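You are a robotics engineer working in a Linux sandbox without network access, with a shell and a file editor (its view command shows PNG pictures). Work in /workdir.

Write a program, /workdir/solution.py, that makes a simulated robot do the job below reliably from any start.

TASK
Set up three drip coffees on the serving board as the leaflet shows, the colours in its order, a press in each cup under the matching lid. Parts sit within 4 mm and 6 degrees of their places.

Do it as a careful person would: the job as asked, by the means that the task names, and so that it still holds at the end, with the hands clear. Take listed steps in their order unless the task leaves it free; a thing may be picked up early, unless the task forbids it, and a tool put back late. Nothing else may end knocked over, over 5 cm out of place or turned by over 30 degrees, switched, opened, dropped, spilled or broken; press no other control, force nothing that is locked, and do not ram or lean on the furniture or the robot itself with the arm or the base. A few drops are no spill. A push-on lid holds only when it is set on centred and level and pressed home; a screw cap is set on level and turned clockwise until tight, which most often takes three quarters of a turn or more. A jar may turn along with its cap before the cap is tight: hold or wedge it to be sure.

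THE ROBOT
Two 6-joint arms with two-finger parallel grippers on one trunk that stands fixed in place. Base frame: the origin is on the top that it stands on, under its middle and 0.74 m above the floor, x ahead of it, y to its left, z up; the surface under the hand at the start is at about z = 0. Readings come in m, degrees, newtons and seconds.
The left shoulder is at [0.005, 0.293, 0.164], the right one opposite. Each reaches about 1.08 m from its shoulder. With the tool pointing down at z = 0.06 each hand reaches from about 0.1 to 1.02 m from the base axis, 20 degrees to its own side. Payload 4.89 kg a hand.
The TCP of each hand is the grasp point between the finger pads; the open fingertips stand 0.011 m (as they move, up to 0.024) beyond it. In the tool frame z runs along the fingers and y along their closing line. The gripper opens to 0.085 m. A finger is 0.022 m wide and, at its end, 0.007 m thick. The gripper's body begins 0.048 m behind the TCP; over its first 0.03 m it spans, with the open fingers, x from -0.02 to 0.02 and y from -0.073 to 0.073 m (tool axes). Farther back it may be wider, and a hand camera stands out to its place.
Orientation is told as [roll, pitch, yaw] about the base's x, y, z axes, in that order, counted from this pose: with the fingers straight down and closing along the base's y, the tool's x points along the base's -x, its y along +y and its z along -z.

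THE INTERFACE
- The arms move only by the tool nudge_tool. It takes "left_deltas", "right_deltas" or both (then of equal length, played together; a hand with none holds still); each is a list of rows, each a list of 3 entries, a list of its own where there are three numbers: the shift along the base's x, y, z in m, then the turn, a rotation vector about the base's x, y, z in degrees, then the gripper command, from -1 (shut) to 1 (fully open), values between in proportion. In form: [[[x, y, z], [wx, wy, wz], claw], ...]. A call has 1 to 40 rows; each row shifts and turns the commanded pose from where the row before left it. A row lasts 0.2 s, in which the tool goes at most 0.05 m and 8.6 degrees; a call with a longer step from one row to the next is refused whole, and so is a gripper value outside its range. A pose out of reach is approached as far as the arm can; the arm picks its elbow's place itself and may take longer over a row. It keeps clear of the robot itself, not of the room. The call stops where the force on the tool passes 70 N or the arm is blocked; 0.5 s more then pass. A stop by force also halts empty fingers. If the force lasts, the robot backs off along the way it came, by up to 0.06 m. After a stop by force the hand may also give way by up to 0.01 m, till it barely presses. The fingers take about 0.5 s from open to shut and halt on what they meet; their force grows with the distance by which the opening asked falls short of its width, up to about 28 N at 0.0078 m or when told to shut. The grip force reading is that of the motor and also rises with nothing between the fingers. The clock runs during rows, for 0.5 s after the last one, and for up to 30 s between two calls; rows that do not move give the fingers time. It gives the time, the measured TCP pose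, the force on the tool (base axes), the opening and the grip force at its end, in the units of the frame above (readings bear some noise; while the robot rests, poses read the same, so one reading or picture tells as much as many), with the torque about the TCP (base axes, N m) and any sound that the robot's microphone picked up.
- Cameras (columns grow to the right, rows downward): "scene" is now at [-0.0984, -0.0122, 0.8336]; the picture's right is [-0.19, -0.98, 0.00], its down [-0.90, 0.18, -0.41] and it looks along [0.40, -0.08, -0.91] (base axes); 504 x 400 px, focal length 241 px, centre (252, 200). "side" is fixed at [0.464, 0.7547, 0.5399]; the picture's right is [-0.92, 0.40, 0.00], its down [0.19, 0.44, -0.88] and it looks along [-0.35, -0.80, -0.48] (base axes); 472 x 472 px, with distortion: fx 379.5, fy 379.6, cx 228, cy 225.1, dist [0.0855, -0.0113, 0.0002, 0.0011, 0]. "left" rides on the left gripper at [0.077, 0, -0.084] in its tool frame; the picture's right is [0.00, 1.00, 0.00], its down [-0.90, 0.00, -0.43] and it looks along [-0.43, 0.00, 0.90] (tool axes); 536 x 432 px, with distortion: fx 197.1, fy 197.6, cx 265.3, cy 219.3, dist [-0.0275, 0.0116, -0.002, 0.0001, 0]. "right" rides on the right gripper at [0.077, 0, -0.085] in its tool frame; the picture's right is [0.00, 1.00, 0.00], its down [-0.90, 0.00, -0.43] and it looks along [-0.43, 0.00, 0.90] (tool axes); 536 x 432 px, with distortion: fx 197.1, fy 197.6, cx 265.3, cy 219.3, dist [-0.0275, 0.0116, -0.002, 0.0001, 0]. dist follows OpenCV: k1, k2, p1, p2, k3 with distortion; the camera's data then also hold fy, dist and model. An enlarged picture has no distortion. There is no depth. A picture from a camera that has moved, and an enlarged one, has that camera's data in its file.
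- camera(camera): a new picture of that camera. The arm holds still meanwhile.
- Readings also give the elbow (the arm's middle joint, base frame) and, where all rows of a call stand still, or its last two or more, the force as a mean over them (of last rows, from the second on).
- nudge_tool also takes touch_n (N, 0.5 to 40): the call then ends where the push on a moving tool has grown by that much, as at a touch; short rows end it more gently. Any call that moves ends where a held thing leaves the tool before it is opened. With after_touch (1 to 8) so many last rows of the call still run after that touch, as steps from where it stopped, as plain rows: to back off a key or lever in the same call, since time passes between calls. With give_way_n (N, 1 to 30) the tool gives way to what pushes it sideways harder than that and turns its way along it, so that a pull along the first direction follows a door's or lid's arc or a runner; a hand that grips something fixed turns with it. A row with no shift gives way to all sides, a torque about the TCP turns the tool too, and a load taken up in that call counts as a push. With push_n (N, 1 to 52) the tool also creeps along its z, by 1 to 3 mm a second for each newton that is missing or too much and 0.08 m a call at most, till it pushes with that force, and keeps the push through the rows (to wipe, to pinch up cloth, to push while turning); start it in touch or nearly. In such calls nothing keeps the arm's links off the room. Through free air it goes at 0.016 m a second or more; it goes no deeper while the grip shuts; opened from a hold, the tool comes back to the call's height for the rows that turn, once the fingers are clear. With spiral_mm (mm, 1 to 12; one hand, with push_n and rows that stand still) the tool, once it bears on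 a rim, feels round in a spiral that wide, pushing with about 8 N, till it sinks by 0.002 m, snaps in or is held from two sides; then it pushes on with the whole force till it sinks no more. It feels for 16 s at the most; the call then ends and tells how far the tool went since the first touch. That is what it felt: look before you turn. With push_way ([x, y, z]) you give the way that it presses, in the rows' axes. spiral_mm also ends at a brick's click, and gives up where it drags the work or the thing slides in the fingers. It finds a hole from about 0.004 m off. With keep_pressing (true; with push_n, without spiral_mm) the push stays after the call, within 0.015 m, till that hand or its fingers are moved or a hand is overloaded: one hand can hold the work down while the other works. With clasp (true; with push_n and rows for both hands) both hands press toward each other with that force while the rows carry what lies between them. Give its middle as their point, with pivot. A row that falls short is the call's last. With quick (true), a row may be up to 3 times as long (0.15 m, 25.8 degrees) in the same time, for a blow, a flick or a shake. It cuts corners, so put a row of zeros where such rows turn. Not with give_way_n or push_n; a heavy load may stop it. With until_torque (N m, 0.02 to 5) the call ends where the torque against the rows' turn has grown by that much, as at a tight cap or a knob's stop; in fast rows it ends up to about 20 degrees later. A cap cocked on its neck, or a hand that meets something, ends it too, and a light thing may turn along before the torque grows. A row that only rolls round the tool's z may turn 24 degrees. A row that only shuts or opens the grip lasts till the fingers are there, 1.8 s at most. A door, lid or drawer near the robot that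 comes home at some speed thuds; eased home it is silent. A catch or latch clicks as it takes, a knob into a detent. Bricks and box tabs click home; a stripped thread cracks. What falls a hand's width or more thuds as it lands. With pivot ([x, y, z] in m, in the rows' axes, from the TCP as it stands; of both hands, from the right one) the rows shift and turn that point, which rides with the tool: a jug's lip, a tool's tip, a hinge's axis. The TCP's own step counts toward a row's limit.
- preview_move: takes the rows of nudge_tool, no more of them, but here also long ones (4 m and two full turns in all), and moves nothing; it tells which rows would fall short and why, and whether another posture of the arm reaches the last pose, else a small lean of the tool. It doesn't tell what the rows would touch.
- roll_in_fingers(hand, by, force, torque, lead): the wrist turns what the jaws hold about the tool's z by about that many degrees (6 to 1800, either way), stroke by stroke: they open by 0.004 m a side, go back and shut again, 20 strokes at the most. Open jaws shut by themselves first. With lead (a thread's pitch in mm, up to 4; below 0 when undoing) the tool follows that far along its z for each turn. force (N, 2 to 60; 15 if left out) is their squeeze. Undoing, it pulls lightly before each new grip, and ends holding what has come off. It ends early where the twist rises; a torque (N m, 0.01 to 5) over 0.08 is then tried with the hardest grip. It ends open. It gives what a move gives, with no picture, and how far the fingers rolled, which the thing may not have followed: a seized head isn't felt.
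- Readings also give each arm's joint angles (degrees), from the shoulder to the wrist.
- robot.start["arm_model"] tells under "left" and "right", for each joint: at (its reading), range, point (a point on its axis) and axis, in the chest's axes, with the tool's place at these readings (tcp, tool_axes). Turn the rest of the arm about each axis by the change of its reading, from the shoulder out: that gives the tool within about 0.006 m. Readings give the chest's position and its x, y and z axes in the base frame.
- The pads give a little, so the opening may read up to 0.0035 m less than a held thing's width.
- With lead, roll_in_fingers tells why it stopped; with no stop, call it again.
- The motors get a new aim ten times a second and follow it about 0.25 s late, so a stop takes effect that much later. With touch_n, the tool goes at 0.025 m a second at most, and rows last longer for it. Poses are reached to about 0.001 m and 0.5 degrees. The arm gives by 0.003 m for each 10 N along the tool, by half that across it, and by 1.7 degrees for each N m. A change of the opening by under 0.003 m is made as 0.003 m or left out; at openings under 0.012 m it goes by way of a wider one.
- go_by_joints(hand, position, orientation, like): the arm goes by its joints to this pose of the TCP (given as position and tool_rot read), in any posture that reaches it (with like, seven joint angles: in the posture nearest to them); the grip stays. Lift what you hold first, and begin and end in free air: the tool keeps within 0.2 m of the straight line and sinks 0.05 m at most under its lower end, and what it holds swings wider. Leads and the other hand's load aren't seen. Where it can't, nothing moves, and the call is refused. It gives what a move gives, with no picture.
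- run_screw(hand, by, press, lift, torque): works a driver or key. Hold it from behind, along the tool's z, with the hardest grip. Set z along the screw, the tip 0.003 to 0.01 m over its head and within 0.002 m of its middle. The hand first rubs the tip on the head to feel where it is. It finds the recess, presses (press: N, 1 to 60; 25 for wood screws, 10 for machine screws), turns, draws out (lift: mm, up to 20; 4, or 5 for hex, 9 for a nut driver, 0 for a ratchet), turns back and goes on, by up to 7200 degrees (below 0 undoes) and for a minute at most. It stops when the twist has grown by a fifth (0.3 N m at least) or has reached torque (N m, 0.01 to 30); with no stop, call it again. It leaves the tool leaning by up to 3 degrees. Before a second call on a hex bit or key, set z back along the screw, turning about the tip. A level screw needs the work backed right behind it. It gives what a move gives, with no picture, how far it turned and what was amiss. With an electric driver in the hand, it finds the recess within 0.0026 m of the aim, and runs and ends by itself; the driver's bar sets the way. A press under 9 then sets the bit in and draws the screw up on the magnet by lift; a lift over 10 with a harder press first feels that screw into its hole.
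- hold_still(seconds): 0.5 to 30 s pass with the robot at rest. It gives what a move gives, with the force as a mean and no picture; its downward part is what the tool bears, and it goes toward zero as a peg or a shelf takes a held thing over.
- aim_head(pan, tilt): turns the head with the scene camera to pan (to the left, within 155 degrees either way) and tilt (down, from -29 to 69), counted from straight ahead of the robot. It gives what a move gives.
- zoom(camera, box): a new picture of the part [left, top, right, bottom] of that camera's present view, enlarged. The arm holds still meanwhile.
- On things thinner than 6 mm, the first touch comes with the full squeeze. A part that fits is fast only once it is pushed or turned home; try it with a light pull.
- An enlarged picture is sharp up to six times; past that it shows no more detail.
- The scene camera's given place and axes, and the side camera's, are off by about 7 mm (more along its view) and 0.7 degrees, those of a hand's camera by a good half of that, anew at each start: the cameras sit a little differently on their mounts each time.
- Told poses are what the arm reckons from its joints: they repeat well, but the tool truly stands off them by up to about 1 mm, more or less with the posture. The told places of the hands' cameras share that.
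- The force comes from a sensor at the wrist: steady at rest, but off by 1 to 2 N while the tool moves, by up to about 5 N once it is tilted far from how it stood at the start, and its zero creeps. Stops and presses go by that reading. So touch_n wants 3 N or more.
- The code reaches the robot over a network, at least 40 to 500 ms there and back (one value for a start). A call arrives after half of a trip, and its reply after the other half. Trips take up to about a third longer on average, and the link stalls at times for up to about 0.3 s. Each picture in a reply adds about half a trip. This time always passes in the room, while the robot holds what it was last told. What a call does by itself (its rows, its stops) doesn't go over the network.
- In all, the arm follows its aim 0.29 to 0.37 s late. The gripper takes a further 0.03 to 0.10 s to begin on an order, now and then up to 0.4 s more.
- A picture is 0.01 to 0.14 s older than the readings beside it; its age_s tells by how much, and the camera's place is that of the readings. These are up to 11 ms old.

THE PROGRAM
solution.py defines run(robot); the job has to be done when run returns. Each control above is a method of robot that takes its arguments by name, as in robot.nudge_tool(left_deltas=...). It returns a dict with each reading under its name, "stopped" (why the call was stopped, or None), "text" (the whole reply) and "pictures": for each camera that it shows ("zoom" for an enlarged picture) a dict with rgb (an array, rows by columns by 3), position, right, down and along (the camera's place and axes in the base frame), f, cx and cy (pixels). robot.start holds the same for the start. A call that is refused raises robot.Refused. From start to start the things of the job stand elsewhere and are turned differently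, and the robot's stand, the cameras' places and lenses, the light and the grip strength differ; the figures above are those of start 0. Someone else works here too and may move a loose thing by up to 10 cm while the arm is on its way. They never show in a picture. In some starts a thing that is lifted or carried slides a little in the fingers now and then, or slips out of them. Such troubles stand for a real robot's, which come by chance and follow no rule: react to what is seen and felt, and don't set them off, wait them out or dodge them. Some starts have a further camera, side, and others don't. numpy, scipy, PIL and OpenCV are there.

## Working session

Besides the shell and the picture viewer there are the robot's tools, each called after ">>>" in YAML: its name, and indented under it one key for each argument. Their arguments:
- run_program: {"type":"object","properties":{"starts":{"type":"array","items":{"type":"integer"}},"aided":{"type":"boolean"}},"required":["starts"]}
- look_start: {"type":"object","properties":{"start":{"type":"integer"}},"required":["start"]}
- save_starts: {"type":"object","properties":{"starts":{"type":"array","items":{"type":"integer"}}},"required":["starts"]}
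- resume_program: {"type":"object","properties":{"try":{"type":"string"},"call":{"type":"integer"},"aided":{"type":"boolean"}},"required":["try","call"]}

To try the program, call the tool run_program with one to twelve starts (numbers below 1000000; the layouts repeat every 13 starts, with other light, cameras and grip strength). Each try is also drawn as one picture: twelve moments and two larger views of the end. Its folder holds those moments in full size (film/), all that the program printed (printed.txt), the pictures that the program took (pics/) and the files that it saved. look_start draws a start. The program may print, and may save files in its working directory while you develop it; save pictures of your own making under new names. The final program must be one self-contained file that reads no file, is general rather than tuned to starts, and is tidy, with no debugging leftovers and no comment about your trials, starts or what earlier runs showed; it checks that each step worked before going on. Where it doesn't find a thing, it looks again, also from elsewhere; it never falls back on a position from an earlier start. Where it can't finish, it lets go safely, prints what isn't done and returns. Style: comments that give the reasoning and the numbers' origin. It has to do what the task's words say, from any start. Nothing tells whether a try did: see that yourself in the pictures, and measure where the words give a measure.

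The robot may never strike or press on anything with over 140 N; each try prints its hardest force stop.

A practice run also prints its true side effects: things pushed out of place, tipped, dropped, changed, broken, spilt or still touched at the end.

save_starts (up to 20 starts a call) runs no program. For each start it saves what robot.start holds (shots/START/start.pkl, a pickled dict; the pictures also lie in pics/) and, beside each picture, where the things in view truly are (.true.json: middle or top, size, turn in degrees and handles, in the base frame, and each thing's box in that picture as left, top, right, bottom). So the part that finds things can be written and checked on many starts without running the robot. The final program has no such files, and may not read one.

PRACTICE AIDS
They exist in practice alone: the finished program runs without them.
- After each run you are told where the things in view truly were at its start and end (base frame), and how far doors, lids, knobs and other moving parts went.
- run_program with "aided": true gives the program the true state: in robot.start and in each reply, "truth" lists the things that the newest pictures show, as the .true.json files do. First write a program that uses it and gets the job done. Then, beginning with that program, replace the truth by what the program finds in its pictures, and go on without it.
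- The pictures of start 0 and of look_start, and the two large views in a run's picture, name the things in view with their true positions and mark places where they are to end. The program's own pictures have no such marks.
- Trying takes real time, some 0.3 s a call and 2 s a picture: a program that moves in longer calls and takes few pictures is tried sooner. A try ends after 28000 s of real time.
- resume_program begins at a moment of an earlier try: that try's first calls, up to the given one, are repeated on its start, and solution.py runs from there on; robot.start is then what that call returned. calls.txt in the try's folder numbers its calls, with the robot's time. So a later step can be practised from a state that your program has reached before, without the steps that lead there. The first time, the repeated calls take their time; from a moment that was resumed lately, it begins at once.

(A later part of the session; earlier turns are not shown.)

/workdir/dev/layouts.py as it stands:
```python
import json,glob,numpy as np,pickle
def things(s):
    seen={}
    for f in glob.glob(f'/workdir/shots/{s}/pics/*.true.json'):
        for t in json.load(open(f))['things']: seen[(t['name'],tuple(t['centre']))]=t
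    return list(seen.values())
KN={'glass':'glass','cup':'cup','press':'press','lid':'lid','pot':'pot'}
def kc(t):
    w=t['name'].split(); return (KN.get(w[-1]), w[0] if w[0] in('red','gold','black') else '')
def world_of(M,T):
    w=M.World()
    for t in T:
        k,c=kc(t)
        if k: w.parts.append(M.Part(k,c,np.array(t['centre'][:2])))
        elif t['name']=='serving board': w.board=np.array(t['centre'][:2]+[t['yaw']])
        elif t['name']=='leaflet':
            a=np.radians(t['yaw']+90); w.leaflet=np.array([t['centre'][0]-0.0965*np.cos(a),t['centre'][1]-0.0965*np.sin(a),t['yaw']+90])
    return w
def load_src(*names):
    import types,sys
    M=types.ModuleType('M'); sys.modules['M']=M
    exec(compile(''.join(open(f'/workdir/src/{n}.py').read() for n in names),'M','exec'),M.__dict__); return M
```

```bash
cd /workdir && cat src/f_fit.py src/g_board.py src/g_shapes.py src/i_camera.py
```

```text
# ---------------------------------------------------------------------------------------------
# Fitting a known shape's outline to the edges in a picture
# ---------------------------------------------------------------------------------------------

EDGE_CONTRAST = 0.02      # a step of this size in tone counts half; the grain stays well under it


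class Picture:
    """An enlarged picture, which has no distortion. mount corrects the camera's told place."""

    def __init__(self, data, mount, error_per_metre, robot_balls):
        self.data, self.rgb, self.error_per_metre = data, data["rgb"], error_per_metre
        self.place(mount)
        # The robot hides what is behind it, save for the balls that stand for the camera itself.
        apart = np.linalg.norm(robot_balls[:, :3] - self.position, axis=1)
        self.blockers = robot_balls[apart > robot_balls[:, 3] + 0.02]

    @cached_property
    def tone(self):
        """The root evens out edges on black parts and edges on bright ones."""
        return cv2.GaussianBlur(np.sqrt(self.rgb.astype(np.float32) / 255), (0, 0), 0.8)

    def place(self, mount):
        told = Rotation.from_matrix(np.column_stack([self.data[k] for k in ("right", "down", "along")]))
        self.position, self.axes = moved((np.array(self.data["position"]), told.as_matrix()), mount)

    def project(self, points):
        seen = (points - self.position) @ self.axes
        return [self.data["cx"], self.data["cy"]] + self.data["f"] * seen[..., :2] / np.maximum(seen[..., 2:], 1e-3)

    def sample(self, pixels, image=None):
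        flat = pixels.reshape(-1, pixels.shape[-2], 2).astype(np.float32)
        values = cv2.remap(self.tone if image is None else image, flat, None, cv2.INTER_LINEAR,
                           borderMode=cv2.BORDER_REPLICATE)
        return values.reshape(pixels.shape[:-1] + (-1,))

    def pixel_size(self, point):
        return np.linalg.norm(point - self.position) / self.data["f"]

    def doubt(self, point):
        """How far off a place on the table may be: the camera's own error grows with the distance."""
        return self.error_per_metre * np.linalg.norm(point - self.position)

    def in_frame(self, points):
        pixels = self.project(points)
        return ((pixels > 3) & (pixels < np.array(self.rgb.shape[1::-1]) - 4)).all(axis=-1)

    def looks_down_on(self, points):
        """In the frame, and seen at no more than 60 degrees from straight above."""
        return self.in_frame(points) & (unit(self.position - points)[..., 2] > 0.5)

    def shows(self, points):
        """Which points are in the frame and not behind the robot."""
        rays = points - self.position
        length = np.linalg.norm(rays, axis=1, keepdims=True)
        centres = self.blockers[:, :3] - self.position
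        along = np.clip(rays / length @ centres.T, 0, length)
        miss_squared = (centres ** 2).sum(1) - 2 * along * (rays / length @ centres.T) + along ** 2
        return self.in_frame(points) & (miss_squared > self.blockers[:, 3] ** 2).all(axis=1)


def moved(pose, change):
    """A pose (origin, axes) after a shift and a turn (in radians), both along its own axes."""
    return pose[0] + pose[1] @ change[:3], pose[1] @ Rotation.from_rotvec(change[3:]).as_matrix()


def upright(origin, yaw=0.0):
    return np.array(origin, float), turn("z", yaw)


def placed(pose, points):
    return pose[0] + points @ pose[1].T


def seen_from(pose, points):
    """Points of the base frame in the pose's own frame."""
    return (points - pose[0]) @ pose[1]


def circle(radius, z, count=48):
    """Points of a level circle and the tangents there, as rows (x, y, z, dx, dy, dz)."""
    angle = (np.arange(count) + 0.5) * 2 * np.pi / count
    c, s, one = np.cos(angle), np.sin(angle), np.ones(count)
    return np.column_stack([radius * c, radius * s, z * one, -s, c, 0 * one])


def cylinder(foot, radius, height):
    """Points round the foot and the top of an upright cylinder."""
    return foot + np.vstack([circle(radius, z, 16)[:, :3] for z in (0.0, height)])


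def line(start, end, count):
    start, end = np.array(start, float), np.array(end, float)
    t = (np.arange(count)[:, None] + 0.5) / count
    return np.column_stack([start + t * (end - start), np.tile(unit(end - start), (count, 1))])


class Edges:
    """How much of an edge there is across an outline, at each of its points and up to reach pixels off."""

    def __init__(self, picture, pose, outline, reach):
        self.picture, self.points = picture, outline[:, :3]
        self.pixels = picture.project(placed(pose, self.points))
        along = unit(picture.project(placed(pose, self.points + 1e-4 * outline[:, 3:6])) - self.pixels)
        self.normals = along[:, ::-1] * [1, -1]
        reach = int(np.ceil(2 * reach))
        self.offsets = np.arange(-reach, reach + 1) / 2
        spots = self.pixels[:, None] + (np.arange(-reach - 6, reach + 7) / 2)[:, None] * self.normals[:, None]
        before, on, after = (picture.sample(spots + step * along[:, None]) for step in (-1.5, 0, 1.5))
        tone = (before + on + after) / 3
        across = np.linalg.norm(tone[:, 4:] - tone[:, :-4], axis=2)
        lengthwise = np.linalg.norm(after - before, axis=2)[:, 2:-2] * 2 / 3
        # An edge runs along the outline and is a peak across it; a shadow's slow fade is none.
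        self.contrast = np.maximum(across - lengthwise, 0)[:, 4:-4]
        self.slope = across[:, 3:-3]
        self.peaks = (across[:, 4:-4] >= across[:, 3:-5]) & (across[:, 4:-4] > across[:, 5:-3])
        self.strength = self.peaks * self.contrast ** 2 / (self.contrast ** 2 + EDGE_CONTRAST ** 2)

    def rates(self, pose):
        """Pixels across the outline per unit of each of the six changes of the pose."""
        moves = [self.picture.project(placed(moved(pose, 1e-5 * e), self.points)) - self.pixels for e in np.eye(6)]
        return (np.array(moves) * self.normals).sum(axis=2).T / 1e-5

    def nearest(self, width):
        """For each point, the offset of the best edge within about width pixels, and its weight."""
        merit = self.strength * np.exp(-0.5 * (self.offsets / width) ** 2)
        rows, best = np.arange(len(merit)), merit.argmax(axis=1)
        low, top, high = (self.slope[rows, best + k] for k in range(3))
        fraction = np.clip(0.5 * (low - high) / np.minimum(low - 2 * top + high, -1e-6), -0.5, 0.5)
        return self.offsets[best] + fraction / 2, merit[rows, best]


@dataclass
class Fit:
    pose: tuple
    support: float        # the share of the visible outline that lies on an edge
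    share_seen: float     # the share of the outline that neither the frame nor the robot cuts off
    edges: Edges = None

    @property
    def xy(self):
        return self.pose[0][:2]


def fit_outline(picture, outline_at, pose, spans, hidden=None):
    """Moves a shape until its outline lies on the picture's edges.

    outline_at gives the outline as seen from a point in the shape's frame. spans are how far each of
    the pose's six changes is searched, 0 where it is known. hidden tells which points are covered.
    """
    spans = np.array(spans, float)
    free = spans > 0

    def edges_at(pose, reach):
        outline = outline_at(seen_from(pose, picture.position))
        points = placed(pose, outline[:, :3])
        seen = picture.shows(points)
        share = seen.mean()
        if hidden is not None:
            seen &= ~hidden(points)
        return (Edges(picture, pose, outline[seen], reach) if seen.sum() >= 15 else None), share

    # A search on ever finer grids cannot be caught by a near, wrong edge as a descent could.
    start, window = pose, spans
    per_axis = {1: 41, 2: 31, 3: 15}.get(free.sum(), 7)
    while True:
        edges, share = edges_at(pose, 1)
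        if edges is None:
            return Fit(pose, 0.0, share)
        rates = edges.rates(pose)
        swing = np.percentile(np.abs(rates) * window, 90, axis=0)
        edges, _ = edges_at(pose, min(np.linalg.norm(swing), 70) + 2)
        step = 2 * swing.max() / (per_axis - 1)
        ticks = [np.linspace(-w, w, 2 * int(np.ceil(s / step - 0.01)) + 1) if w else [0.0] for w, s in zip(window, swing)]
        changes = np.array(list(itertools.product(*ticks)))
        slack = max(0.5 * step, 0.7)
        blunt = ndimage.grey_dilation(edges.strength, structure=-0.5 * (np.arange(-40, 41)[None] / 2 / slack) ** 2 * 0.5)
        columns = np.clip(np.rint(2 * changes @ rates.T).astype(int) + len(edges.offsets) // 2, 0, len(edges.offsets) - 1)
        pose = moved(pose, changes[blunt[np.arange(len(rates)), columns].sum(axis=1).argmax()])
        if step < 1.5:
            break
        window = np.minimum(window, window * 1.5 * step / np.maximum(swing, 1e-9))

    for width in (1.5, 1.0, 1.0, 0.8):
        edges, share = edges_at(pose, 3)
        if edges is None:
            return Fit(pose, 0.0, share)
        offsets, weights = edges.nearest(width)
        rates = edges.rates(pose)[:, free]
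        gone = np.concatenate([seen_from(start, pose[0]), Rotation.from_matrix(start[1].T @ pose[1]).as_rotvec()])
        pull = 1.0 / spans[free] ** 2       # toward the start, for what the outline does not tell
        change = np.zeros(6)
        change[free] = np.linalg.solve(rates.T * weights @ rates + np.diag(pull),
                                       rates.T * weights @ offsets - pull * gone[free])
        pose = moved(pose, change)
    edges, share = edges_at(pose, 3)
    return Fit(pose, 0.0, share) if edges is None else Fit(pose, edges.nearest(1.0)[1].mean(), share, edges)


def slab_outline(eye):
    """The slab's edge against the table."""
    pieces = []
    for axis, sign in itertools.product((0, 1), (-1, 1)):
        start, end = np.array(BOARD_HALF + (SLAB_Z,)), np.array(BOARD_HALF + (SLAB_Z,))
        start[axis] = end[axis] = sign * BOARD_HALF[axis]
        start[1 - axis] *= -1
        if sign * eye[axis] > BOARD_HALF[axis]:      # this side's face shows, so its foot meets the table
            start[2] = end[2] = 0.0
        pieces.append(line(start, end, (20, 60)[axis]))
    return np.vstack(pieces)


def board_outline(eye):
    rings = [circle(radius, RING_Z, 40) + [along, 0, 0, 0, 0, 0] for along, *radii in RINGS for radius in radii]
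    return np.vstack([slab_outline(eye)] + rings)


def fit_board(picture, board, within, hidden=None):
    start = upright(at_height(board, 0), board[2])
    return fit_outline(picture, board_outline, start, (within, within, 0, 0, 0, within / 0.25), hidden)


def flat_place(pose):
    return np.array([*pose[0][:2], np.degrees(np.arctan2(pose[1][1, 0], pose[1][0, 0]))])


def fit_mount(pictures, board):
    """A hand camera's mounting error and the board's place, from views of the board from several sides.

    Gives also the worst view's support. Each view is first fitted by itself, to find the right edges.
    """
    fits = [fit_board(picture, board, 0.025) for picture in pictures]
    fits = [fit_outline(p, board_outline, f.pose, (0.004, 0.004, 0.008, 0, 0, 0)) for p, f in zip(pictures, fits)]
    poses, guess = [f.pose for f in fits], np.concatenate([np.zeros(6), board])
    usual_error = np.array([0.004] * 3 + [0.007] * 3)       # as the robot's description gives it

    def board_pose(values):
        return upright(at_height(values[6:8], 0), values[8])

    for width in (3.0, 3.0, 2.0, 2.0, 1.5, 1.0, 1.0, 0.8):
        matches = []
        for picture, pose in zip(pictures, poses):
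            outline = board_outline(seen_from(pose, picture.position))
            edges = Edges(picture, pose, outline[picture.shows(placed(pose, outline[:, :3]))], 7)
            matches.append((edges, *edges.nearest(width)))

        def misses(values):
            rows = [values[:6] / usual_error]
            for edges, offsets, weights in matches:
                edges.picture.place(values[:6])
                shift = edges.picture.project(placed(board_pose(values), edges.points)) - edges.pixels
                rows.append(((shift * edges.normals).sum(axis=1) - offsets) * np.sqrt(weights))
            return np.concatenate(rows)

        guess = least_squares(misses, guess, x_scale=[*usual_error, 0.004, 0.004, 1.0], loss="soft_l1").x
        misses(guess)
        poses = [board_pose(guess)] * len(pictures)
    return guess[:6], guess[6:], min(weights.mean() for _, _, weights in matches)


class Shape:
    """A round part as the camera sees it. The numbers are (radius, height) in mm.

    solid is the section of what is opaque; circles are its sharp edges; walls are the stretches of
    the section whose flanks show against the background. The circles in telling are the ones that
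    it is searched by, and those in face are where its colour is read.
    """
    CELL = 0.00025

    def __init__(self, solid, circles, walls, telling, face):
        self.circles, self.walls = np.array(circles) / 1000, np.array(walls).reshape(-1, 2, 2) / 1000
        self.telling = self.circles[:telling]
        self.face = np.vstack([circle(r / 1000, z / 1000, 40 if z < 60 else 12)[:, :3] for r, z in face])
        section = np.array(solid) / 1000
        self.radius, self.top = section.max(axis=0)
        cells = np.zeros((int(self.top / self.CELL) + 3, int(self.radius / self.CELL) + 3), np.uint8)
        cv2.fillPoly(cells, [np.rint(section / self.CELL).astype(np.int32)], 1)
        self.cells = cv2.erode(cells, np.ones((3, 3))) > 0      # so that an edge does not hide itself

    def hides(self, points, eye):
        """Which points the part covers for an eye; both are given in the part's frame."""
        rays = unit(eye - points)
        nearest = -(points * rays).sum(axis=1, keepdims=True) + rays[:, 2:] * self.top / 2
        reach = np.hypot(self.radius, self.top / 2)
        spots = points[:, None] + np.maximum(nearest + np.arange(-reach, reach, 0.001), 0.001)[..., None] * rays[:, None]
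        rows = np.rint(spots[..., 2] / self.CELL).astype(int)
        columns = np.rint(np.hypot(spots[..., 0], spots[..., 1]) / self.CELL).astype(int)
        inside = self.cells[np.clip(rows, -1, len(self.cells) - 1), np.minimum(columns, self.cells.shape[1] - 1)]
        return inside.any(axis=1)

    def outline(self, eye):
        pieces = [circle(radius, z, int(10 + 1500 * radius)) for radius, z in self.circles]
        bearing, distance = np.arctan2(eye[1], eye[0]), max(np.hypot(eye[0], eye[1]), 1e-6)
        for (r0, z0), (r1, z1) in self.walls:
            # A cone's flanks are where its radius at the eye's height is tangent to the line of sight.
            cosine = (r0 + (r1 - r0) * (eye[2] - z0) / (z1 - z0)) / distance
            for angle in (bearing + np.array([-1, 1]) * np.arccos(cosine) if abs(cosine) < 0.9 else ()):
                c, s = np.cos(angle), np.sin(angle)
                count = int(2 + 300 * (z1 - z0) * distance / np.linalg.norm(eye))
                pieces.append(line((r0 * c, r0 * s, z0), (r1 * c, r1 * s, z1), count))
        outline = np.vstack(pieces)
        return outline[~self.hides(outline[:, :3], eye)]


SHAPES = {
    # Of a glass, only the milk in it is opaque.
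    "glass": Shape(solid=((0, 9), (23.5, 9), (24.6, 26.2), (0, 26.2)),
                   circles=((24.6, 26.2), (29.1, 78), (26.5, 78)),
                   walls=(((26.5, 3), (29.1, 78)),),
                   telling=1, face=((9, 26.5), (15, 26.5), (20, 26.5))),
    "cup": Shape(solid=((0, 0), (24.5, 0), (24.5, 7), (40, 7), (41.1, 10.3), (39.3, 8), (29, 8), (29, 62), (30, 62),
                        (30, 64), (27.6, 64), (27.6, 25), (0, 25)),
                 circles=((41.1, 10.3), (29.9, 64), (27.6, 64)),
                 walls=(((29.3, 12), (29.3, 60)),),
                 telling=2, face=((33, 9), (36, 9), (28.8, 64.2))),
    "press": Shape(solid=((0, 0), (25.5, 0), (25.5, 4), (3, 3), (3, 28), (6, 28), (6, 46), (0, 46)),
                   circles=((25.5, 4), (5.5, 46)),
                   walls=(((3, 4), (3, 28)), ((6, 28), (6, 45))),
                   telling=1, face=((10, 4), (15, 4), (20, 4))),
    "lid": Shape(solid=((0, 0), (26, 0), (26, 7), (31.5, 8), (31.5, 9.5), (20, 19), (7, 21), (7.2, 36), (0, 36)),
                 circles=((31.5, 9.3), (7.2, 35.5)),
                 walls=(((7.1, 22), (7.2, 35)),),
                 telling=1, face=((15, 21), (23, 17), (27, 14))),
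    "pot": Shape(solid=((0, 0), (22, 0), (25, 16), (25, 41), (26, 42), (26, 45), (15, 50), (5, 52), (5, 61), (0, 61)),
                 circles=((26, 44), (5, 60.3), (22, 0)),
                 walls=(((22, 0), (25, 16)), ((25, 16), (25, 41))),
                 telling=1, face=((10, 52), (15, 51), (20, 49))),
}


# ---------------------------------------------------------------------------------------------
# Taking pictures
# ---------------------------------------------------------------------------------------------

class Camera:
    """One of the robot's cameras. It takes enlarged pictures only, as those have no distortion."""

    def __init__(self, robot, name, robot_balls, hand=None):
        self.robot, self.name, self.robot_balls, self.hand = robot, name, robot_balls, hand
        self.lens = robot.start["pictures"][name]
        self.lens_carrier = hand.pose() if hand else None      # the tool's pose that goes with that
        self.mount, self.error_per_metre = np.zeros(6), 0.02   # 7 mm and 0.7 degrees, seen from 0.9 m

    def aim(self, pan, tilt):
        """Turns the head."""
        self.robot.aim_head(pan=pan, tilt=tilt)
        self.lens = self.robot.camera(camera=self.name)["pictures"][self.name]

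    def picture(self, data):
        return Picture(data, self.mount, self.error_per_metre, self.robot_balls())

    def outlook(self):
        """The geometry of the present view, without taking a picture."""
        data = dict(self.lens)
        if self.hand:
            tcp, axes = self.hand.pose()
            swing = axes @ self.lens_carrier[1].T
            data["position"] = tcp + swing @ (data["position"] - self.lens_carrier[0])
            data.update({way: swing @ data[way] for way in ("right", "down", "along")})
        return self.picture(data)

    def zoom(self, points=None):
        """A picture that takes in the points, or else the whole view."""
        size = np.array(self.lens["rgb"].shape[1::-1])
        pixels = np.array([[0, 0], size]) if points is None else self.outlook().project(points)
        low = np.clip(pixels.min(axis=0), 0, size - 40)
        high = np.clip(pixels.max(axis=0), low + 40, size)
        return self.picture(self.robot.zoom(camera=self.name, box=[int(v) for v in (*low, *high)])["pictures"]["zoom"])
```

```bash
cd /workdir && cat src/c_arm.py src/d_plan.py; cat dev/wrap.py dev/data.py dev/build.sh
```

```text
# ---------------------------------------------------------------------------------------------
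# The robot's shape, for telling how much room a pose leaves
# ---------------------------------------------------------------------------------------------

# Link lengths and sideways offsets, from robot.start["arm_model"].
SHOULDER_Z, UPPER_ARM, FOREARM = 0.164, 0.425, 0.392
UPPER_ARM_OFFSET, WRIST_OFFSET, WRIST_LINK, WRIST_TO_TCP = 0.138, 0.134, 0.100, 0.242
FULL_OPENING = 0.085
FINGERS_DOWN = np.diag([-1.0, 1.0, -1.0])   # the tool's axes at roll = pitch = yaw = 0
# The head's mast as balls (x, y, z, radius): its foot, the bracket across it, the pole leaning back.
MAST = np.array([[0, 0, 0.03, 0.05], [0, 0, 0.07, 0.05]] + [[x, 0, 0.095, 0.03] for x in (0.045, -0.05, -0.08, -0.11)]
                + [[-0.02 - 0.11 * t, 0, 0.12 + 0.7 * t, 0.035] for t in np.linspace(0, 1, 16)])


def tool_axes(yaw, lean=0.0):
    """The tool turned by yaw and leant about its closing line; a positive lean raises the camera."""
    return turn("z", yaw) @ turn("y", lean) @ FINGERS_DOWN


def fingertip(opening):
    """How far the tips stand beyond the TCP. The fingers swing on 57 mm links, 11 to 24 mm."""
    return 0.024 - 0.057 + np.sqrt(0.057 ** 2 - (opening / 2 - 0.0063) ** 2)


def gripper_balls(opening):
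    """The gripper as balls (x, y, z, radius) in the tool frame."""
    half, tip = opening / 2, fingertip(opening)
    finger = [(x, half + 0.005 + out, tip - back, 0.006)
              for x in (-0.006, 0.006) for back, out in ((0.005, 0), (0.015, 0.003), (0.027, 0.003))]
    elbow_y = 0.048 + 0.12 * opening
    finger += [(0, half + 0.017, tip - 0.047, 0.015), (0, (half + 0.017 + elbow_y) / 2, -0.06, 0.016),
               (0, elbow_y, -0.085, 0.017), (0, 0.015, -0.068, 0.021)]
    body = [(0, 0, -0.105, 0.04), (0, 0, -0.135, 0.04), (0, 0, -0.17, 0.04),
            (-0.043, 0, -0.082, 0.021), (-0.043, 0, -0.1, 0.021),      # the block opposite the camera
            (0.055, 0, -0.105, 0.015), (0.081, 0, -0.093, 0.023)]      # the camera and its bracket
    return np.array(finger + [(x, -y, z, r) for x, y, z, r in finger] + body)


def ball_chain(start, end, count, radius):
    """Balls along a link, for N poses at once: (N, count, 4)."""
    t = np.linspace(0, 1, count)[None, :, None]
    centres = start[:, None] * (1 - t) + end[:, None] * t
    return np.concatenate([centres, np.full(centres.shape[:2] + (1,), radius)], axis=2)


def gap_between(a, b):
    """Smallest gap between two sets of balls, (N, A, 4) and (N or 1, B, 4), for each of N poses."""
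    apart = np.linalg.norm(a[:, :, None, :3] - b[:, None, :, :3], axis=3)
    return (apart - a[:, :, None, 3] - b[:, None, :, 3]).min(axis=(1, 2))


@dataclass
class Body:
    """One arm at N poses: its balls, and whether each pose is within the joints' ranges."""
    root: np.ndarray      # base, shoulder housing and upper arm
    middle: np.ndarray    # elbow and forearm
    hand: np.ndarray      # wrist and gripper
    grip: np.ndarray      # the gripper alone
    bulk: np.ndarray      # the links as things in the room meet them, which is 25 mm thicker than they look
    reached: np.ndarray

    def balls(self):
        return np.concatenate([self.root, self.middle, self.hand], axis=1)


class ArmShape:
    """Inverse kinematics of one arm in its usual posture: elbow up, wrist ahead of the forearm."""

    def __init__(self, side, model):
        self.base = np.array(model["point"][0][:2] + [0.0])
        self.sign = 1.0 if side == "left" else -1.0    # the arms are mirror images

    def polar(self, tcp, axes):
        """Heading of the arm's plane, and the wrist's distance from the base within that plane."""
        wrist = tcp - WRIST_TO_TCP * axes[..., 2] - self.base
        distance = np.maximum(np.hypot(wrist[..., 0], wrist[..., 1]), WRIST_OFFSET)
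        heading = np.arctan2(wrist[..., 1], wrist[..., 0]) + self.sign * np.arcsin(WRIST_OFFSET / distance)
        return np.degrees(heading), np.sqrt(distance ** 2 - WRIST_OFFSET ** 2)

    def directions(self, heading):
        """Unit vectors along the arm's plane and toward the side that the shoulder stands out to."""
        c, s = np.cos(np.radians(heading)), np.sin(np.radians(heading))
        return np.stack([c, s, 0 * c], -1), self.sign * np.stack([s, -c, 0 * c], -1)

    def to_polar(self, tcp, axes):
        """A pose as heading, reach, height, twist (the tool's yaw counted from the heading) and lean."""
        heading, reach = self.polar(tcp, axes)
        yaw, lean, _ = Rotation.from_matrix(axes @ FINGERS_DOWN).as_euler("ZYX", degrees=True)
        return np.array([heading, reach, tcp[2], wrap(yaw - heading), lean])

    def from_polar(self, heading, reach, height, twist, lean):
        ahead, aside = self.directions(heading)
        axes = tool_axes(heading + twist, lean)
        tcp = self.base + reach[..., None] * ahead + WRIST_OFFSET * aside + WRIST_TO_TCP * axes[..., 2]
        tcp[..., 2] = height
        return tcp, axes

    def body(self, tcp, axes, opening):
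        heading, reach = self.polar(tcp, axes)
        ahead, aside = self.directions(heading)
        wrist = tcp - WRIST_TO_TCP * axes[:, :, 2]
        link = self.sign * unit(np.cross(aside, axes[:, :, 2]))
        wrist_root = wrist - WRIST_LINK * link
        hub = np.broadcast_to(self.base + SHOULDER_Z * UP, wrist.shape)
        out, up = ((wrist_root - hub) * ahead).sum(1), wrist_root[:, 2] - SHOULDER_Z
        span = np.hypot(out, up)
        bend = np.arccos(np.clip((span ** 2 - UPPER_ARM ** 2 - FOREARM ** 2) / (2 * UPPER_ARM * FOREARM), -1, 1))
        lift = np.arctan2(out, up) - np.arctan2(FOREARM * np.sin(bend), UPPER_ARM + FOREARM * np.cos(bend))
        elbow = hub + UPPER_ARM * (np.sin(lift)[:, None] * ahead + np.cos(lift)[:, None] * UP)
        twist = np.arctan2((axes[:, :, 1] * link).sum(1), -(axes[:, :, 0] * link).sum(1))
        # A few degrees inside the joints' ranges, and well away from the singular postures.
        reached = ((reach > 0.07) & (np.degrees(bend) > 20) & (np.degrees(bend) < 157)
                   & (np.degrees(lift) > -88) & (np.abs(np.degrees(twist)) < 168) & (np.abs(heading) < 165))
        grip = gripper_balls(opening)
        grip = np.concatenate([tcp[:, None] + np.einsum("nij,kj->nki", axes, grip[:, :3]),
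                               np.broadcast_to(grip[:, 3:], (len(tcp), len(grip), 1))], axis=2)
        offset = UPPER_ARM_OFFSET * aside
        root = [ball_chain(hub - 0.15 * UP, hub - 0.12 * UP, 2, 0.076), ball_chain(hub - 0.08 * UP, hub, 3, 0.062),
                ball_chain(hub + 0.05 * aside, hub + 0.155 * aside, 4, 0.062),
                ball_chain(hub + offset, elbow + offset, 10, 0.055)]
        middle = [ball_chain(elbow + 0.155 * aside, elbow, 4, 0.062),
                  ball_chain(elbow, wrist_root - WRIST_OFFSET * aside, 9, 0.046)]
        joints = [ball_chain(wrist_root - (WRIST_OFFSET + 0.01) * aside, wrist_root, 4, 0.044),
                  ball_chain(wrist_root - 0.02 * link, wrist, 4, 0.044),
                  ball_chain(wrist - 0.02 * axes[:, :, 2], wrist + 0.04 * axes[:, :, 2], 2, 0.044)]
        # The upper arm's lower end hangs down to a glass's rim, unless the arm leans well back.
        heel = self.base + offset + np.where(np.degrees(lift) < -23, 0.118, 0.098)[:, None] * UP
        bulk = [balls + [0, 0, 0, 0.025] for balls in root[3:] + middle + joints] + [ball_chain(heel, heel, 1, 0.029)]
        groups = root, middle, joints + [grip], [grip], bulk
        return Body(*(np.concatenate(group, axis=1) for group in groups), reached)


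# ---------------------------------------------------------------------------------------------
# Planning: which hand, how turned, and along which way
# ---------------------------------------------------------------------------------------------

# Gaps that the ball model has to show. The first three are where preview_move starts to object.
KEEP_FROM_OWN_ARM, KEEP_FROM_OTHER_ARM, KEEP_FROM_MAST, KEEP_FROM_THINGS = 0.027, 0.028, 0.004, 0.004
AMPLE_ROOM = 0.014                  # more room than this is not worth a worse posture
CARRY_CLEARANCE = 0.02
HOVER = 0.14                        # above a grasp; the camera then sees 0.16 m all round the part
TALLEST_LOOSE = KINDS["glass"].height
CAMERA_IN_TOOL = np.array([0.077, 0.0, -0.084])
YAWS = np.arange(-180.0, 180.0, 10.0)
LEANS = (0.0, 12.0, 24.0, 36.0, 46.0)
MOST_LEAN_IN_CUP = 12.0             # with more, the fingers would meet the cup's rim
# Where an idle arm waits: its heading, counted outward. It stays above the leaflet's height.
PARK_HEADINGS = (120.0, 150.0, 80.0, 20.0)
PARK_REACH, PARK_HEIGHT = 0.30, 0.36       # folded so far that the upper arm leans back by 26 degrees


def grasp_offset(kind, axes):
    """From a part's foot to the TCP that holds it.

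    The point 12 mm behind the fingertips lies on the part's axis. A leaning pad's corner hangs
    lower than its middle, so the hold is that much higher.
    """
    spec, along = KINDS[kind], axes[..., 2]
    lean_sine = np.hypot(along[..., 0], along[..., 1])[..., None]
    return (spec.tip_z + 0.012 + 0.006 * lean_sine) * UP - (fingertip(spec.width) - 0.012) * along


def carry_height(kind, foot_z):
    """How high a part's foot travels at the least: over any loose thing, and over its seat's rim."""
    return max(TALLEST_LOOSE + CARRY_CLEARANCE, foot_z + KINDS[kind].entry + CARRY_CLEARANCE + 0.005)


def look_past_load(target, tcp_z, axes):
    """The TCP from which the camera sees a target beside the held part, not behind it.

    A ray parallel to the tool's z passes the widest part, the cup's flange, with 37 mm to spare.
    """
    camera, along = axes @ CAMERA_IN_TOOL, axes[..., 2]
    distance = (target[2] - tcp_z - camera[..., 2]) / along[..., 2]
    return target - distance[..., None] * along - camera


@dataclass
class Plan:
    part: Part
    goal: Part          # the same part as it will stand afterwards
    side: str
    park: float         # where the other arm waits meanwhile
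    lean: float
    take_yaw: float
    leave_yaw: float
    cost: float


class Planner:
    def __init__(self, world, shapes):
        self.world, self.shapes = world, shapes
        self.failures = Counter()       # by (part's name, side, lean), so that a next try differs

    def parked(self, side, heading, twist=0.0):
        shape = self.shapes[side]
        return shape.from_polar(*np.array([[shape.sign * heading], [PARK_REACH], [PARK_HEIGHT], [twist], [0.0]]))

    def room(self, side, tcp, axes, opening, other, without=(), keep=KEEP_FROM_THINGS):
        """By how much each pose exceeds the gaps it has to keep; below zero it can't be used."""
        body = self.shapes[side].body(tcp, axes, opening)
        room = np.full(len(tcp), -1.0)
        ok = body.reached
        if ok.any():
            balls = body.balls()[ok]
            links = self.world.gap(body.bulk[ok]) - KEEP_FROM_THINGS
            room[ok] = np.min([gap_between(body.hand[ok], body.root[ok]) - KEEP_FROM_OWN_ARM,
                               gap_between(balls, MAST[None]) - KEEP_FROM_MAST,
                               gap_between(balls, other) - KEEP_FROM_OTHER_ARM,
                               self.world.gap(body.grip[ok], without) - keep,
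                               np.where(links < 0, links, AMPLE_ROOM)], axis=0)     # their model errs on the safe side
        return room

    def room_to_take(self, side, part, axes, other):
        grasp = part.foot + grasp_offset(part.kind, axes)
        return np.min([self.room(side, grasp + rise * UP, axes, part.spec.open_to_take, other, (part,))
                       for rise in (0.0, 0.035, 0.08, HOVER)], axis=0)

    def room_to_leave(self, side, part, foot, axes, other):
        seat = [p for p in self.world.parts if np.linalg.norm(p.xy - foot[:2]) < 0.02]
        down = foot + grasp_offset(part.kind, axes)
        rise = carry_height(part.kind, foot[2]) - foot[2]
        poses = [down, down + 0.4 * rise * UP, down + rise * UP,
                 look_past_load(foot + part.spec.entry * UP, down[:, 2] + rise, axes)]
        return np.min([self.room(side, tcp, axes, part.spec.open_to_leave, other, [part] + seat)
                       for tcp in poses], axis=0)

    def posture_cost(self, side, xy, axes, room):
        """Little room costs most; a wrist turned far from its middle costs a little."""
        heading, _ = self.shapes[side].polar(np.broadcast_to(at_height(xy, 0), (len(axes), 3)), axes)
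        cost = np.maximum(AMPLE_ROOM - room, 0) / AMPLE_ROOM * 3 + np.abs(wrap(YAWS - heading)) / 300
        return np.where(room < 0, np.inf, cost)

    def best_plan(self, part, goal, parks, busy):
        """The best way to bring a part to its goal, or None.

        parks lists the headings at which each arm can wait, the handiest first; busy is the arm at work.
        """
        found = []
        in_cup = part.kind == "press" and goal.ring is not None
        for lean in LEANS:
            if (in_cup and lean > MOST_LEAN_IN_CUP) or any(p.cost < lean / 12 + 0.8 for p in found):
                break
            axes = tool_axes(YAWS, lean)
            for side, idle in (SIDES, SIDES[::-1]):
                for rank, park in enumerate(parks[idle]):
                    waiting = self.shapes[idle].body(*self.parked(idle, park), FULL_OPENING)
                    if self.world.gap(waiting.bulk)[0] < KEEP_FROM_THINGS:
                        continue
                    other = waiting.balls()
                    take = self.posture_cost(side, part.xy, axes, self.room_to_take(side, part, axes, other))
                    if np.isinf(take.min()):
                        continue
                    leave = self.posture_cost(side, goal.xy, axes, self.room_to_leave(side, part, goal.foot, axes, other))
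                    both = take[:, None] + leave[None] + np.abs(wrap(YAWS[:, None] - YAWS[None])) / 400
                    i, j = np.unravel_index(both.argmin(), both.shape)
                    cost = (both[i, j] + lean / 12 + 0.3 * (rank > 0) + 0.5 * (side != busy)
                            + 2 * self.failures[part.name, side, lean])
                    if np.isfinite(cost):
                        found.append(Plan(part, goal, side, park, lean, YAWS[i], YAWS[j], cost))
                        if both[i, j] < 1.0:
                            break
        return min(found, key=lambda p: p.cost, default=None)

    def free_spots(self, part):
        """Places to set a part aside, nearest first: in the open, with a hand's room all round."""
        spots = np.array(list(itertools.product(np.arange(0.1, 0.5, 0.04), np.arange(-0.52, 0.53, 0.04))))
        open_all_round = self.world.clearing(spots, (part,)) > 0.07
        for centre, radius in [(shape.base[:2], 0.28) for shape in self.shapes.values()] + [((0, 0), 0.17), (part.xy, 0.06)]:
            open_all_round &= np.linalg.norm(spots - centre, axis=1) > radius
        return sorted(spots[open_all_round], key=lambda spot: np.linalg.norm(spot - part.xy))

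    def ways_across(self, start, goal):
        """Ways between two poses in polar form, each a list of legs; the short and low ones come first.

        They swing round the arm's own base, as the arm itself does. Folding the arm for the swing is
        the last resort, and the only safe way while a glass might stand unseen under the shoulder.
        """
        t = np.linspace(0, 1, 41)
        if "glass" not in self.world.missing():
            lowest = max(min(start[2], goal[2]), TALLEST_LOOSE + 0.045)
            for height in np.arange(lowest, 0.46, 0.02):
                for arch, bulge in itertools.product((0.0, 0.1), (0.0, 0.06, -0.12, 0.14)):
                    way = np.linspace(start, goal, len(t))
                    way[:, 2] = np.maximum(way[:, 2], height)
                    way[:, 1:3] += np.sin(np.pi * t)[:, None] * [bulge, arch]
                    yield [way]
        for height, reach in itertools.product((PARK_HEIGHT, PARK_HEIGHT + 0.08), (PARK_REACH, PARK_REACH - 0.08)):
            corners = np.array([start, start, goal, goal])
            corners[:, 2], corners[1:3, 1] = height, reach
            yield [np.linspace(a, b, len(t)) for a, b in zip(corners, corners[1:])]

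    def routes(self, side, start, goal, opening, other, load=None):
        """The free ways from one pose to another, each as legs: up, across, down.

        load is the held part and its foot's place in the tool frame.
        """
        shape, without = self.shapes[side], [load[0]] if load else []
        for way in self.ways_across(shape.to_polar(*start), shape.to_polar(*goal)):
            tcp, axes = shape.from_polar(*np.vstack(way).T)
            # What the ends differ by from the polar form (a slight roll) is blended in along the way.
            t = np.linspace(0, 1, len(tcp))
            for weight, end, index in ((1 - t, start, 0), (t, goal, -1)):
                rest = Rotation.from_matrix(axes[index].T @ end[1]).as_rotvec()
                axes = axes @ Rotation.from_rotvec(weight[:, None] * rest).as_matrix()
                tcp[:, :2] += weight[:, None] * (end[0] - tcp[index])[:2]
            room = self.room(side, tcp, axes, opening, other, without, CARRY_CLEARANCE)
            if load:
                room = np.minimum(room, self.room_under_load(tcp, axes, *load))
            # A high way may lead out of a tight spot, if it gets no tighter than that.
            tight = np.clip(room[0] - 0.002, -0.03, 0) if tcp[:, 2].min() > 0.3 else 0
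            down = straight((tcp[-1], axes[-1]), goal)
            if room.min() >= tight and self.room(side, *down, opening, other, without).min() > -0.004:
                yield [straight(start, (tcp[0], axes[0])), *zip(np.split(tcp, len(way)), np.split(axes, len(way))), down]

    def room_under_load(self, tcp, axes, part, foot_in_tool):
        foot = tcp + axes @ foot_in_tool
        angle = np.radians(np.arange(0, 360, 45))
        rim = part.spec.blocks[0][0] * np.column_stack([np.cos(angle), np.sin(angle), 0 * angle])
        points = np.concatenate([foot[:, None] + rim, foot[:, None]], axis=1)
        gap = self.world.gap(np.concatenate([points, np.zeros(points.shape[:2] + (1,))], axis=2), [part])
        return np.minimum(gap, foot[:, 2] - TALLEST_LOOSE) - (CARRY_CLEARANCE - 0.003)


def straight(start, goal):
    """A leg from one pose to another: the TCP goes straight and the tool turns evenly."""
    t = np.linspace(0, 1, 9)[:, None]
    swing = Rotation.from_matrix(goal[1] @ start[1].T).as_rotvec()
    return start[0] + t * (goal[0] - start[0]), Rotation.from_rotvec(t * swing).as_matrix() @ start[1]



# ---- development wrapper (not part of the solution)
import pickle as _pk, time as _tm, traceback as _tb
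np.set_printoptions(precision=4,suppress=True,linewidth=200)
_LOG=[]; _R=[None]
def _say(*a): _LOG.append(f'[{_R[0].n}] '+' '.join(str(x) for x in a))
class _Log:
    def __init__(s,robot): s.r=robot; s.start=robot.start; s.Refused=robot.Refused; s.n=0; s.calls=[]; s.tag=None; s.truth=robot.start.get('truth')
    def __getattr__(s,name):
        def f(**k):
            import sys
            fr=sys._getframe(1); st=[]
            while fr: st.append(fr.f_code.co_name); fr=fr.f_back
            r=getattr(s.r,name)(**k); s.n+=1
            s.calls.append(dict(n=s.n,name=name,args=k,tag=tuple(x for x in st[1:6] if x!='g'),real=_tm.time(),reply={a:b for a,b in r.items() if a!='pictures'},pics={c:{a:b for a,b in p.items() if a!='rgb'} for c,p in r.get('pictures',{}).items()}))
            if 'truth' in r: s.truth=r['truth']
            odd=[l for l in r.get('text','').split('\n') if ('leant' in l or 'short' in l or ('stopped' in l and 'as much as was asked' not in l) or 'sound' in l or 'heard' in l)]
            if odd: _say('  !!',name,' / '.join(odd)[:300])
            return r
        return f
def _hook(owner,name,after):
    fn=getattr(owner,name) if not isinstance(owner,dict) else owner[name]
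    def g(*a,**k):
        r=fn(*a,**k); after(r,*a,**k); return r
    if isinstance(owner,dict): owner[name]=g
    else: setattr(owner,name,g)
_FITS=[]
_hook(globals(),'fit_outline',lambda r,*a,**k:_FITS.append(r))
_hook(globals(),'fit_mount',lambda r,p,b:_say('mount',len(p),r))
def _true(name,at):
    T=[t for t in (_R[0].truth or []) if t['name'].split()[-1]==name.split()[-1] and (' ' not in name or t['name'].split()[0]==name.split()[0])]
    t=min(T,key=lambda t:np.linalg.norm(np.array(t['centre'])-at),default=None)
    return '' if t is None else f"true-me {np.round((np.array(t['centre'])-at)*1000,1)} tilt {t['tilt']}"
_hook(Workplace,'take_note',lambda r,s,p:_say('  note',[q.name for q in r],'missing',dict(s.world.missing()),'extra',dict(s.world.names()-THE_SET)))
_hook(Workplace,'survey',lambda r,s:_say('SURVEYED',s.order,s.world.board,s.world.leaflet,[(p.name,p.xy.round(3).tolist()) for p in s.world.loose()]))
_hook(Workplace,'fit_part',lambda r,s,pic,p,w:_say('  fit',p.name,f'sup {r.support:.2f} shift',np.round((r.xy-p.xy)*1000,1),_true(p.name,r.pose[0]+p.spec.height/2*UP)))
_hook(Workplace,'locate_seat',lambda r,s,h,g:_say('  seat',f'{_FITS[-1].support:.2f}',None if r is None else np.round((r-s.world.ring_xy(g.ring))*1000,1)))
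def _ll(r,s,h):
    p=h.load_pose(); nom=h.pose()[0]-grasp_offset(h.load.kind,h.pose()[1])
    _say('  load',f'firm {_FITS[-2].support:.2f} slid {_FITS[-1].support:.2f}','off',np.round((p[0]-nom)@p[1]*1000,1),'tilt',round(np.degrees(np.arccos(min(p[1][2,2],1))),1),'w',h.width,_true(h.load.name,placed(p,h.load.spec.height/2*UP)))
_hook(Workplace,'locate_load',_ll)
_hook(Job,'lower_load',lambda r,s,h,g,y:_say('  lowered',r,np.round((h.load_pose()[0]-g.foot)*1000,1),'touch' if h.reply['stopped'] else 'NO TOUCH'))
_hook(Job,'next_plan',lambda p,s:_say('PLAN',p.part.name,p.part.xy,'->',p.goal.ring,p.goal.xy,p.side,'park',p.park,'lean',p.lean,p.take_yaw,p.leave_yaw,round(p.cost,1)))
_hook(Job,'take',lambda r,s,h,p:_say('  take',r,h.width))
_hook(Setback,'__init__',lambda r,s,m:_say('SETBACK',m))
_run=run
def run(robot):
    r=_R[0]=_Log(robot)
    try: _run(r)
    except Exception: _say(_tb.format_exc()); raise
    finally:
        _pk.dump(r.calls,open('calls.pkl','wb')); open('log.txt','w').write('\n'.join(_LOG))
        print('real',round(_tm.time()-r.calls[0]['real']))
import pickle,json,cv2,numpy as np,glob,os
RUNS={0:'runs/010_start0',**{s:f'runs/011_start{s}' for s in range(1,13)}}
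import functools
@functools.lru_cache(4)
def calls(run):
    C=pickle.load(open(f'/workdir/{run}/calls.pkl','rb'))
    F=[f for f in sorted(glob.glob(f'/workdir/{run}/pics/*.png'),key=lambda f:int(os.path.basename(f).split('_')[0])) if not os.path.basename(f).startswith('000')]
    P=[c for c in C if c['pics']]
    assert len(F)==len(P),(run,len(F),len(P))
    for c,f in zip(P,F): c['file']=f
    return C
def pic(run,c):
    (cam,p),=c['pics'].items(); p=dict(p)
    p['rgb']=np.ascontiguousarray(cv2.imread(c['file'])[...,::-1]); return p
def tagged(run,tag):
    return [c for c in calls(run) if c['pics'] and c['name'] in('camera','zoom') and (c['tag']==tag or (isinstance(c['tag'],tuple) and c['tag'][0]==tag))]
def tile(ims,n,size=None):
    if size: ims=[cv2.resize(i,None,fx=size/max(i.shape[:2]),fy=size/max(i.shape[:2]),interpolation=cv2.INTER_AREA) for i in ims]
    h=max(i.shape[0] for i in ims); w=max(i.shape[1] for i in ims)
    rows=(len(ims)+n-1)//n
    o=np.zeros((rows*h,n*w,3),np.uint8)
    for k,i in enumerate(ims): o[k//n*h:k//n*h+i.shape[0],k%n*w:k%n*w+i.shape[1]]=i
    return o
def show(ims,n,size=None): cv2.imwrite('/workdir/view/m.png',tile(ims,n,size)[...,::-1])
import sys; sys.path.insert(0,'/workdir/dev')
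from layouts import load_src,kc
def pinhole(p):
    if 'dist' not in p: return p
    K=np.array([[p['f'],0,p['cx']],[0,p.get('fy',p['f']),p['cy']],[0,0,1]]); K2=K.copy(); K2[1,1]=p['f']
    q=dict(p); m=cv2.initUndistortRectifyMap(K,np.array(p['dist']),None,K2,p['rgb'].shape[1::-1],cv2.CV_32FC1)
    q['rgb']=cv2.remap(p['rgb'],*m,cv2.INTER_CUBIC,borderMode=cv2.BORDER_REPLICATE); del q['dist']; return q
AM=pickle.load(open('/workdir/shots/0/start.pkl','rb'))['arm_model']
def tool(M,reply,side):
    return np.array(reply[side+'_position']),M.Rotation.from_euler('xyz',reply[side+'_tool_rot'],degrees=True).as_matrix()@M.FINGERS_DOWN
def last_reply(run,c):
    if 'left_position' in c['reply']: return c['reply']
    return [k for k in calls(run) if k['n']<c['n'] and 'left_position' in k['reply']][-1]['reply']
def picture(M,run,c,mounts={}):
    cam=c['args']['camera']
    r=last_reply(run,c); B=[M.MAST[M.MAST[:,2]<0.35]]
    for s in M.SIDES:
        t,a=tool(M,r,s); B.append(M.ArmShape(s,AM[s]).body(t[None],a[None],r[s+'_grip_width']).balls()[0])
    P=M.Picture(pinhole(pic(run,c)),mounts.get(cam,np.zeros(6)),0.02,np.vstack(B)); P.cam=cam
    return P
def truth(c,name=None): return [t for t in c['reply']['truth'] if name is None or name in t['name']]
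def draw(P,edges,im=None,scale=1):
    im=cv2.resize(P.rgb,None,fx=scale,fy=scale,interpolation=cv2.INTER_CUBIC) if im is None else im
    if edges is None: return im
    o,w=edges.nearest(1.0)
    for p,k in zip(edges.pixels,w): cv2.circle(im,tuple(int(round(v*16)) for v in (p+0.5)*scale-0.5),12,(int(255*(1-k)),int(255*k),int(255*(k<0.5))),-1,cv2.LINE_AA,4)
    return im
def nm(t):
    k,c=kc(t); return f'{c} {k}'.strip()
def foot(t): return np.array(t['centre'][:2]+[t['foot_top_z'][0]])
def nearest(c,name,at): return min([t for t in truth(c) if nm(t)==name],key=lambda t:np.linalg.norm(np.array(t['centre'])-at),default=None)
def bytag(run,*tags): return [c for c in calls(run) if c['pics'] and c['name']=='zoom' and all(t in c['tag'] for t in tags)]
#!/bin/bash
cd /workdir; cat src/[a-z]_*.py > solution.py; [ "$1" = dev ] && cat dev/wrap.py >> solution.py; python -c "import ast;ast.parse(open('solution.py').read())"; wc -l solution.py
```

```bash
cd /workdir && ls runs | tail -15; head -40 runs/017_start1/log.txt | cut -c1-260; grep -h mount runs/017_start*/log.txt | cut -c1-220
```

```text
014_start1
016_start0
016_start1
017_start0
017_start1
017_start10
017_start11
017_start2
017_start3
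017_start4
017_start5
017_start6
017_start7
017_start8
017_start9
[9]   note ['gold lid', 'red lid', 'press', 'press', 'press'] missing {'glass': 3, 'pot': 1, 'red cup': 1, 'gold cup': 1, 'black cup': 1, 'black lid': 1} extra {}
[10]   note ['pot', 'red cup', 'gold lid', 'press', 'glass', 'press'] missing {'glass': 2, 'gold cup': 1, 'black cup': 1, 'black lid': 1} extra {}
[11]   note ['glass', 'glass'] missing {'glass': 1, 'gold cup': 1, 'black cup': 1, 'black lid': 1} extra {}
[12]   note ['press', 'press', 'red lid', 'black lid'] missing {'glass': 1, 'gold cup': 1, 'black cup': 1} extra {}
[13]   note ['pot', 'red cup', 'press', 'black lid'] missing {'glass': 1, 'gold cup': 1, 'black cup': 1} extra {}
[14]   note ['gold cup', 'black cup', 'glass', 'glass'] missing {'glass': 1} extra {}
[17]   note ['black cup', 'glass', 'gold cup', 'glass'] missing {} extra {}
[18]   note ['gold cup'] missing {} extra {}
[19]   note ['black cup', 'glass', 'gold cup', 'glass'] missing {} extra {}
[28] mount 3 (array([ 0.0007,  0.0049,  0.0037, -0.0019, -0.0047,  0.0011]), array([ 0.1506,  0.0778, 93.9524]), np.float64(0.8236656124006869))
[39] mount 3 (array([-0.002 ,  0.0076, -0.01  ,  0.0194, -0.0043,  0.0757]), array([ 0.1486,  0.0791, 89.6234]), np.float64(0.4482784118260287))
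[39] SURVEYED ['gold', 'black', 'red'] [ 0.1486  0.0791 89.6234] [0.5239 0.0748 0.6789] [('gold lid', [0.054, -0.208]), ('red lid', [0.325, -0.453]), ('press', [0.315, -0.252]), ('press', [0.395, -0.296]), ('press', [0.168, -0.366]), ('pot', [0.31, -0.086]), (
[39] PLAN glass [0.2937 0.3205] -> 2 [0.149  0.1371] left park 120.0 lean 0.0 10.0 -40.0 0.1
[44]   note ['red cup', 'gold cup', 'glass', 'glass'] missing {} extra {}
[46]   fit glass sup 0.04 shift [-2.8  0.1] true-me [-51.9 -47.5   0. ] tilt 0
[48]   note ['red cup', 'glass', 'gold cup', 'glass'] missing {} extra {}
[48]   take False 0.0825
[48] PLAN glass [0.2433 0.2796] -> 2 [0.149  0.1371] left park 120.0 lean 0.0 -50.0 -50.0 0.2
[51]   note ['glass', 'gold cup', 'red cup', 'glass'] missing {} extra {}
[53]   fit glass sup 0.61 shift [ 0.4 -0.1] true-me [-1.1 -1.   0. ] tilt 0
[58]   take True 0.0583
[61]   seat 0.52 [-1.9 -1.3]
[62]   load firm 0.46 slid 0.49 off [0.1 1.3 0.4] tilt 0.0 w 0.0583 true-me [-1.3 -1.1 -0.1] tilt 0
[64]   lowered True [ 0.  -0.5  0.2] touch
[67]   fit glass sup 0.73 shift [ 0.1 -0.4] true-me [-1.2 -0.3  0. ] tilt 0
[67] PLAN glass [0.2538 0.5149] -> 1 [0.1484 0.0431] left park 120.0 lean 12.0 40.0 -50.0 1.3
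[70]   note ['glass', 'black cup'] missing {} extra {}
[72]   fit glass sup 0.60 shift [0.  0.6] true-me [ 0.7 -1.   0. ] tilt 0
[76]   take True 0.058
[79]   seat 0.54 [ 4.7 -1.1]
[80]   load firm 0.16 slid 0.51 off [ -2.1   1.7 -18.4] tilt 0.6 w 0.058 true-me [-1.8 -1.1 -0.3] tilt 1
[82]   lowered True [-0.5  0.7 -0.1] touch
[85]   fit glass sup 0.76 shift [-0.6  0.1] true-me [-1.5 -1.1  0. ] tilt 0
[85] PLAN glass [0.1891 0.3538] -> 0 [ 0.1478 -0.0509] left park 120.0 lean 36.0 -50.0 -40.0 3.4
[88]   note ['glass'] missing {} extra {}
[90]   fit glass sup 0.89 shift [-0.  -0.1] true-me [-1.2 -0.8  0. ] tilt 0
[97]   take True 0.0583
[100]   seat 0.24 None
[100] SETBACK the seat for the glass does not show where it was
[111]   note ['gold lid', 'red lid', 'press', 'press'] missing {'glass': 1, 'press': 1, 'pot': 1, 'red cup': 1, 'gold cup': 1, 'black cup': 1, 'black lid': 1} extra {}
[28] mount 3 (array([ 0.0007,  0.0049,  0.0037, -0.0019, -0.0047,  0.0011]), array([ 0.1506,  0.0778, 93.9524]), np.float64(0.8236656124006869))
[39] mount 3 (array([-0.002 ,  0.0076, -0.01  ,  0.0194, -0.0043,  0.0757]), array([ 0.1486,  0.0791, 89.6234]), np.float64(0.4482784118260287))
[29] mount 3 (array([-0.0006,  0.0016, -0.0012,  0.0002, -0.0017, -0.0008]), array([  0.2508,   0.1006, 270.152 ]), np.float64(0.8928974600303717))
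[40] mount 3 (array([0.0009, 0.0046, 0.0014, 0.0081, 0.0018, 0.0009]), array([  0.2493,   0.0999, 270.2165]), np.float64(0.8812896609263937))
[28] mount 3 (array([ 0.0005,  0.0054,  0.0039, -0.0037,  0.009 ,  0.0031]), array([  0.2548,   0.0872, 272.88  ]), np.float64(0.878794929349529))
[39] mount 3 (array([ 0.0025, -0.004 ,  0.0099, -0.0055, -0.0024,  0.0059]), array([  0.255 ,   0.0896, 273.2151]), np.float64(0.8821240162462367))
[37] mount 3 (array([-0.0001, -0.0023,  0.0054, -0.0065,  0.0028,  0.0021]), array([  0.2523,  -0.1487, 266.4812]), np.float64(0.857441073487614))
[48] mount 3 (array([ 0.0022,  0.0017, -0.0001, -0.0033,  0.0119,  0.0015]), array([  0.2519,  -0.1507, 266.716 ]), np.float64(0.8850976719490137))
[28] mount 3 (array([ 0.0002,  0.002 , -0.0026,  0.0132,  0.0034, -0.0015]), array([  0.2394,   0.0877, 270.9368]), np.float64(0.895017545128044))
[39] mount 3 (array([ 0.0006, -0.0023,  0.0036, -0.0027, -0.0008, -0.0007]), array([  0.2394,   0.0864, 271.1741]), np.float64(0.8828995228576575))
[49] mount 3 (array([ 0.0064, -0.0042, -0.0054, -0.0076, -0.0021, -0.0021]), array([  0.2859,   0.0258, 265.5653]), np.float64(0.8911872836255084))
[60] mount 3 (array([0.0029, 0.0028, 0.0071, 0.0057, 0.0029, 0.0016]), array([  0.2872,   0.0272, 265.6261]), np.float64(0.8725896082426501))
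[37] mount 3 (array([ 0.0005, -0.0008,  0.0093,  0.0002,  0.0067,  0.0006]), array([  0.2622,  -0.1032, 269.0263]), np.float64(0.9098880636221728))
[49] mount 3 (array([-0.0022,  0.0043,  0.0018, -0.0027,  0.0055,  0.0013]), array([  0.2616,  -0.1009, 268.9407]), np.float64(0.8700821266498049))
[28] mount 3 (array([ 0.003 , -0.0039, -0.0047, -0.0036,  0.0037, -0.0024]), array([  0.266 ,   0.1026, 272.9609]), np.float64(0.9007801257988508))
[39] mount 3 (array([-0.003 ,  0.0034,  0.004 ,  0.0009,  0.0017, -0.0038]), array([  0.2635,   0.1036, 272.6244]), np.float64(0.905706965723107))
```

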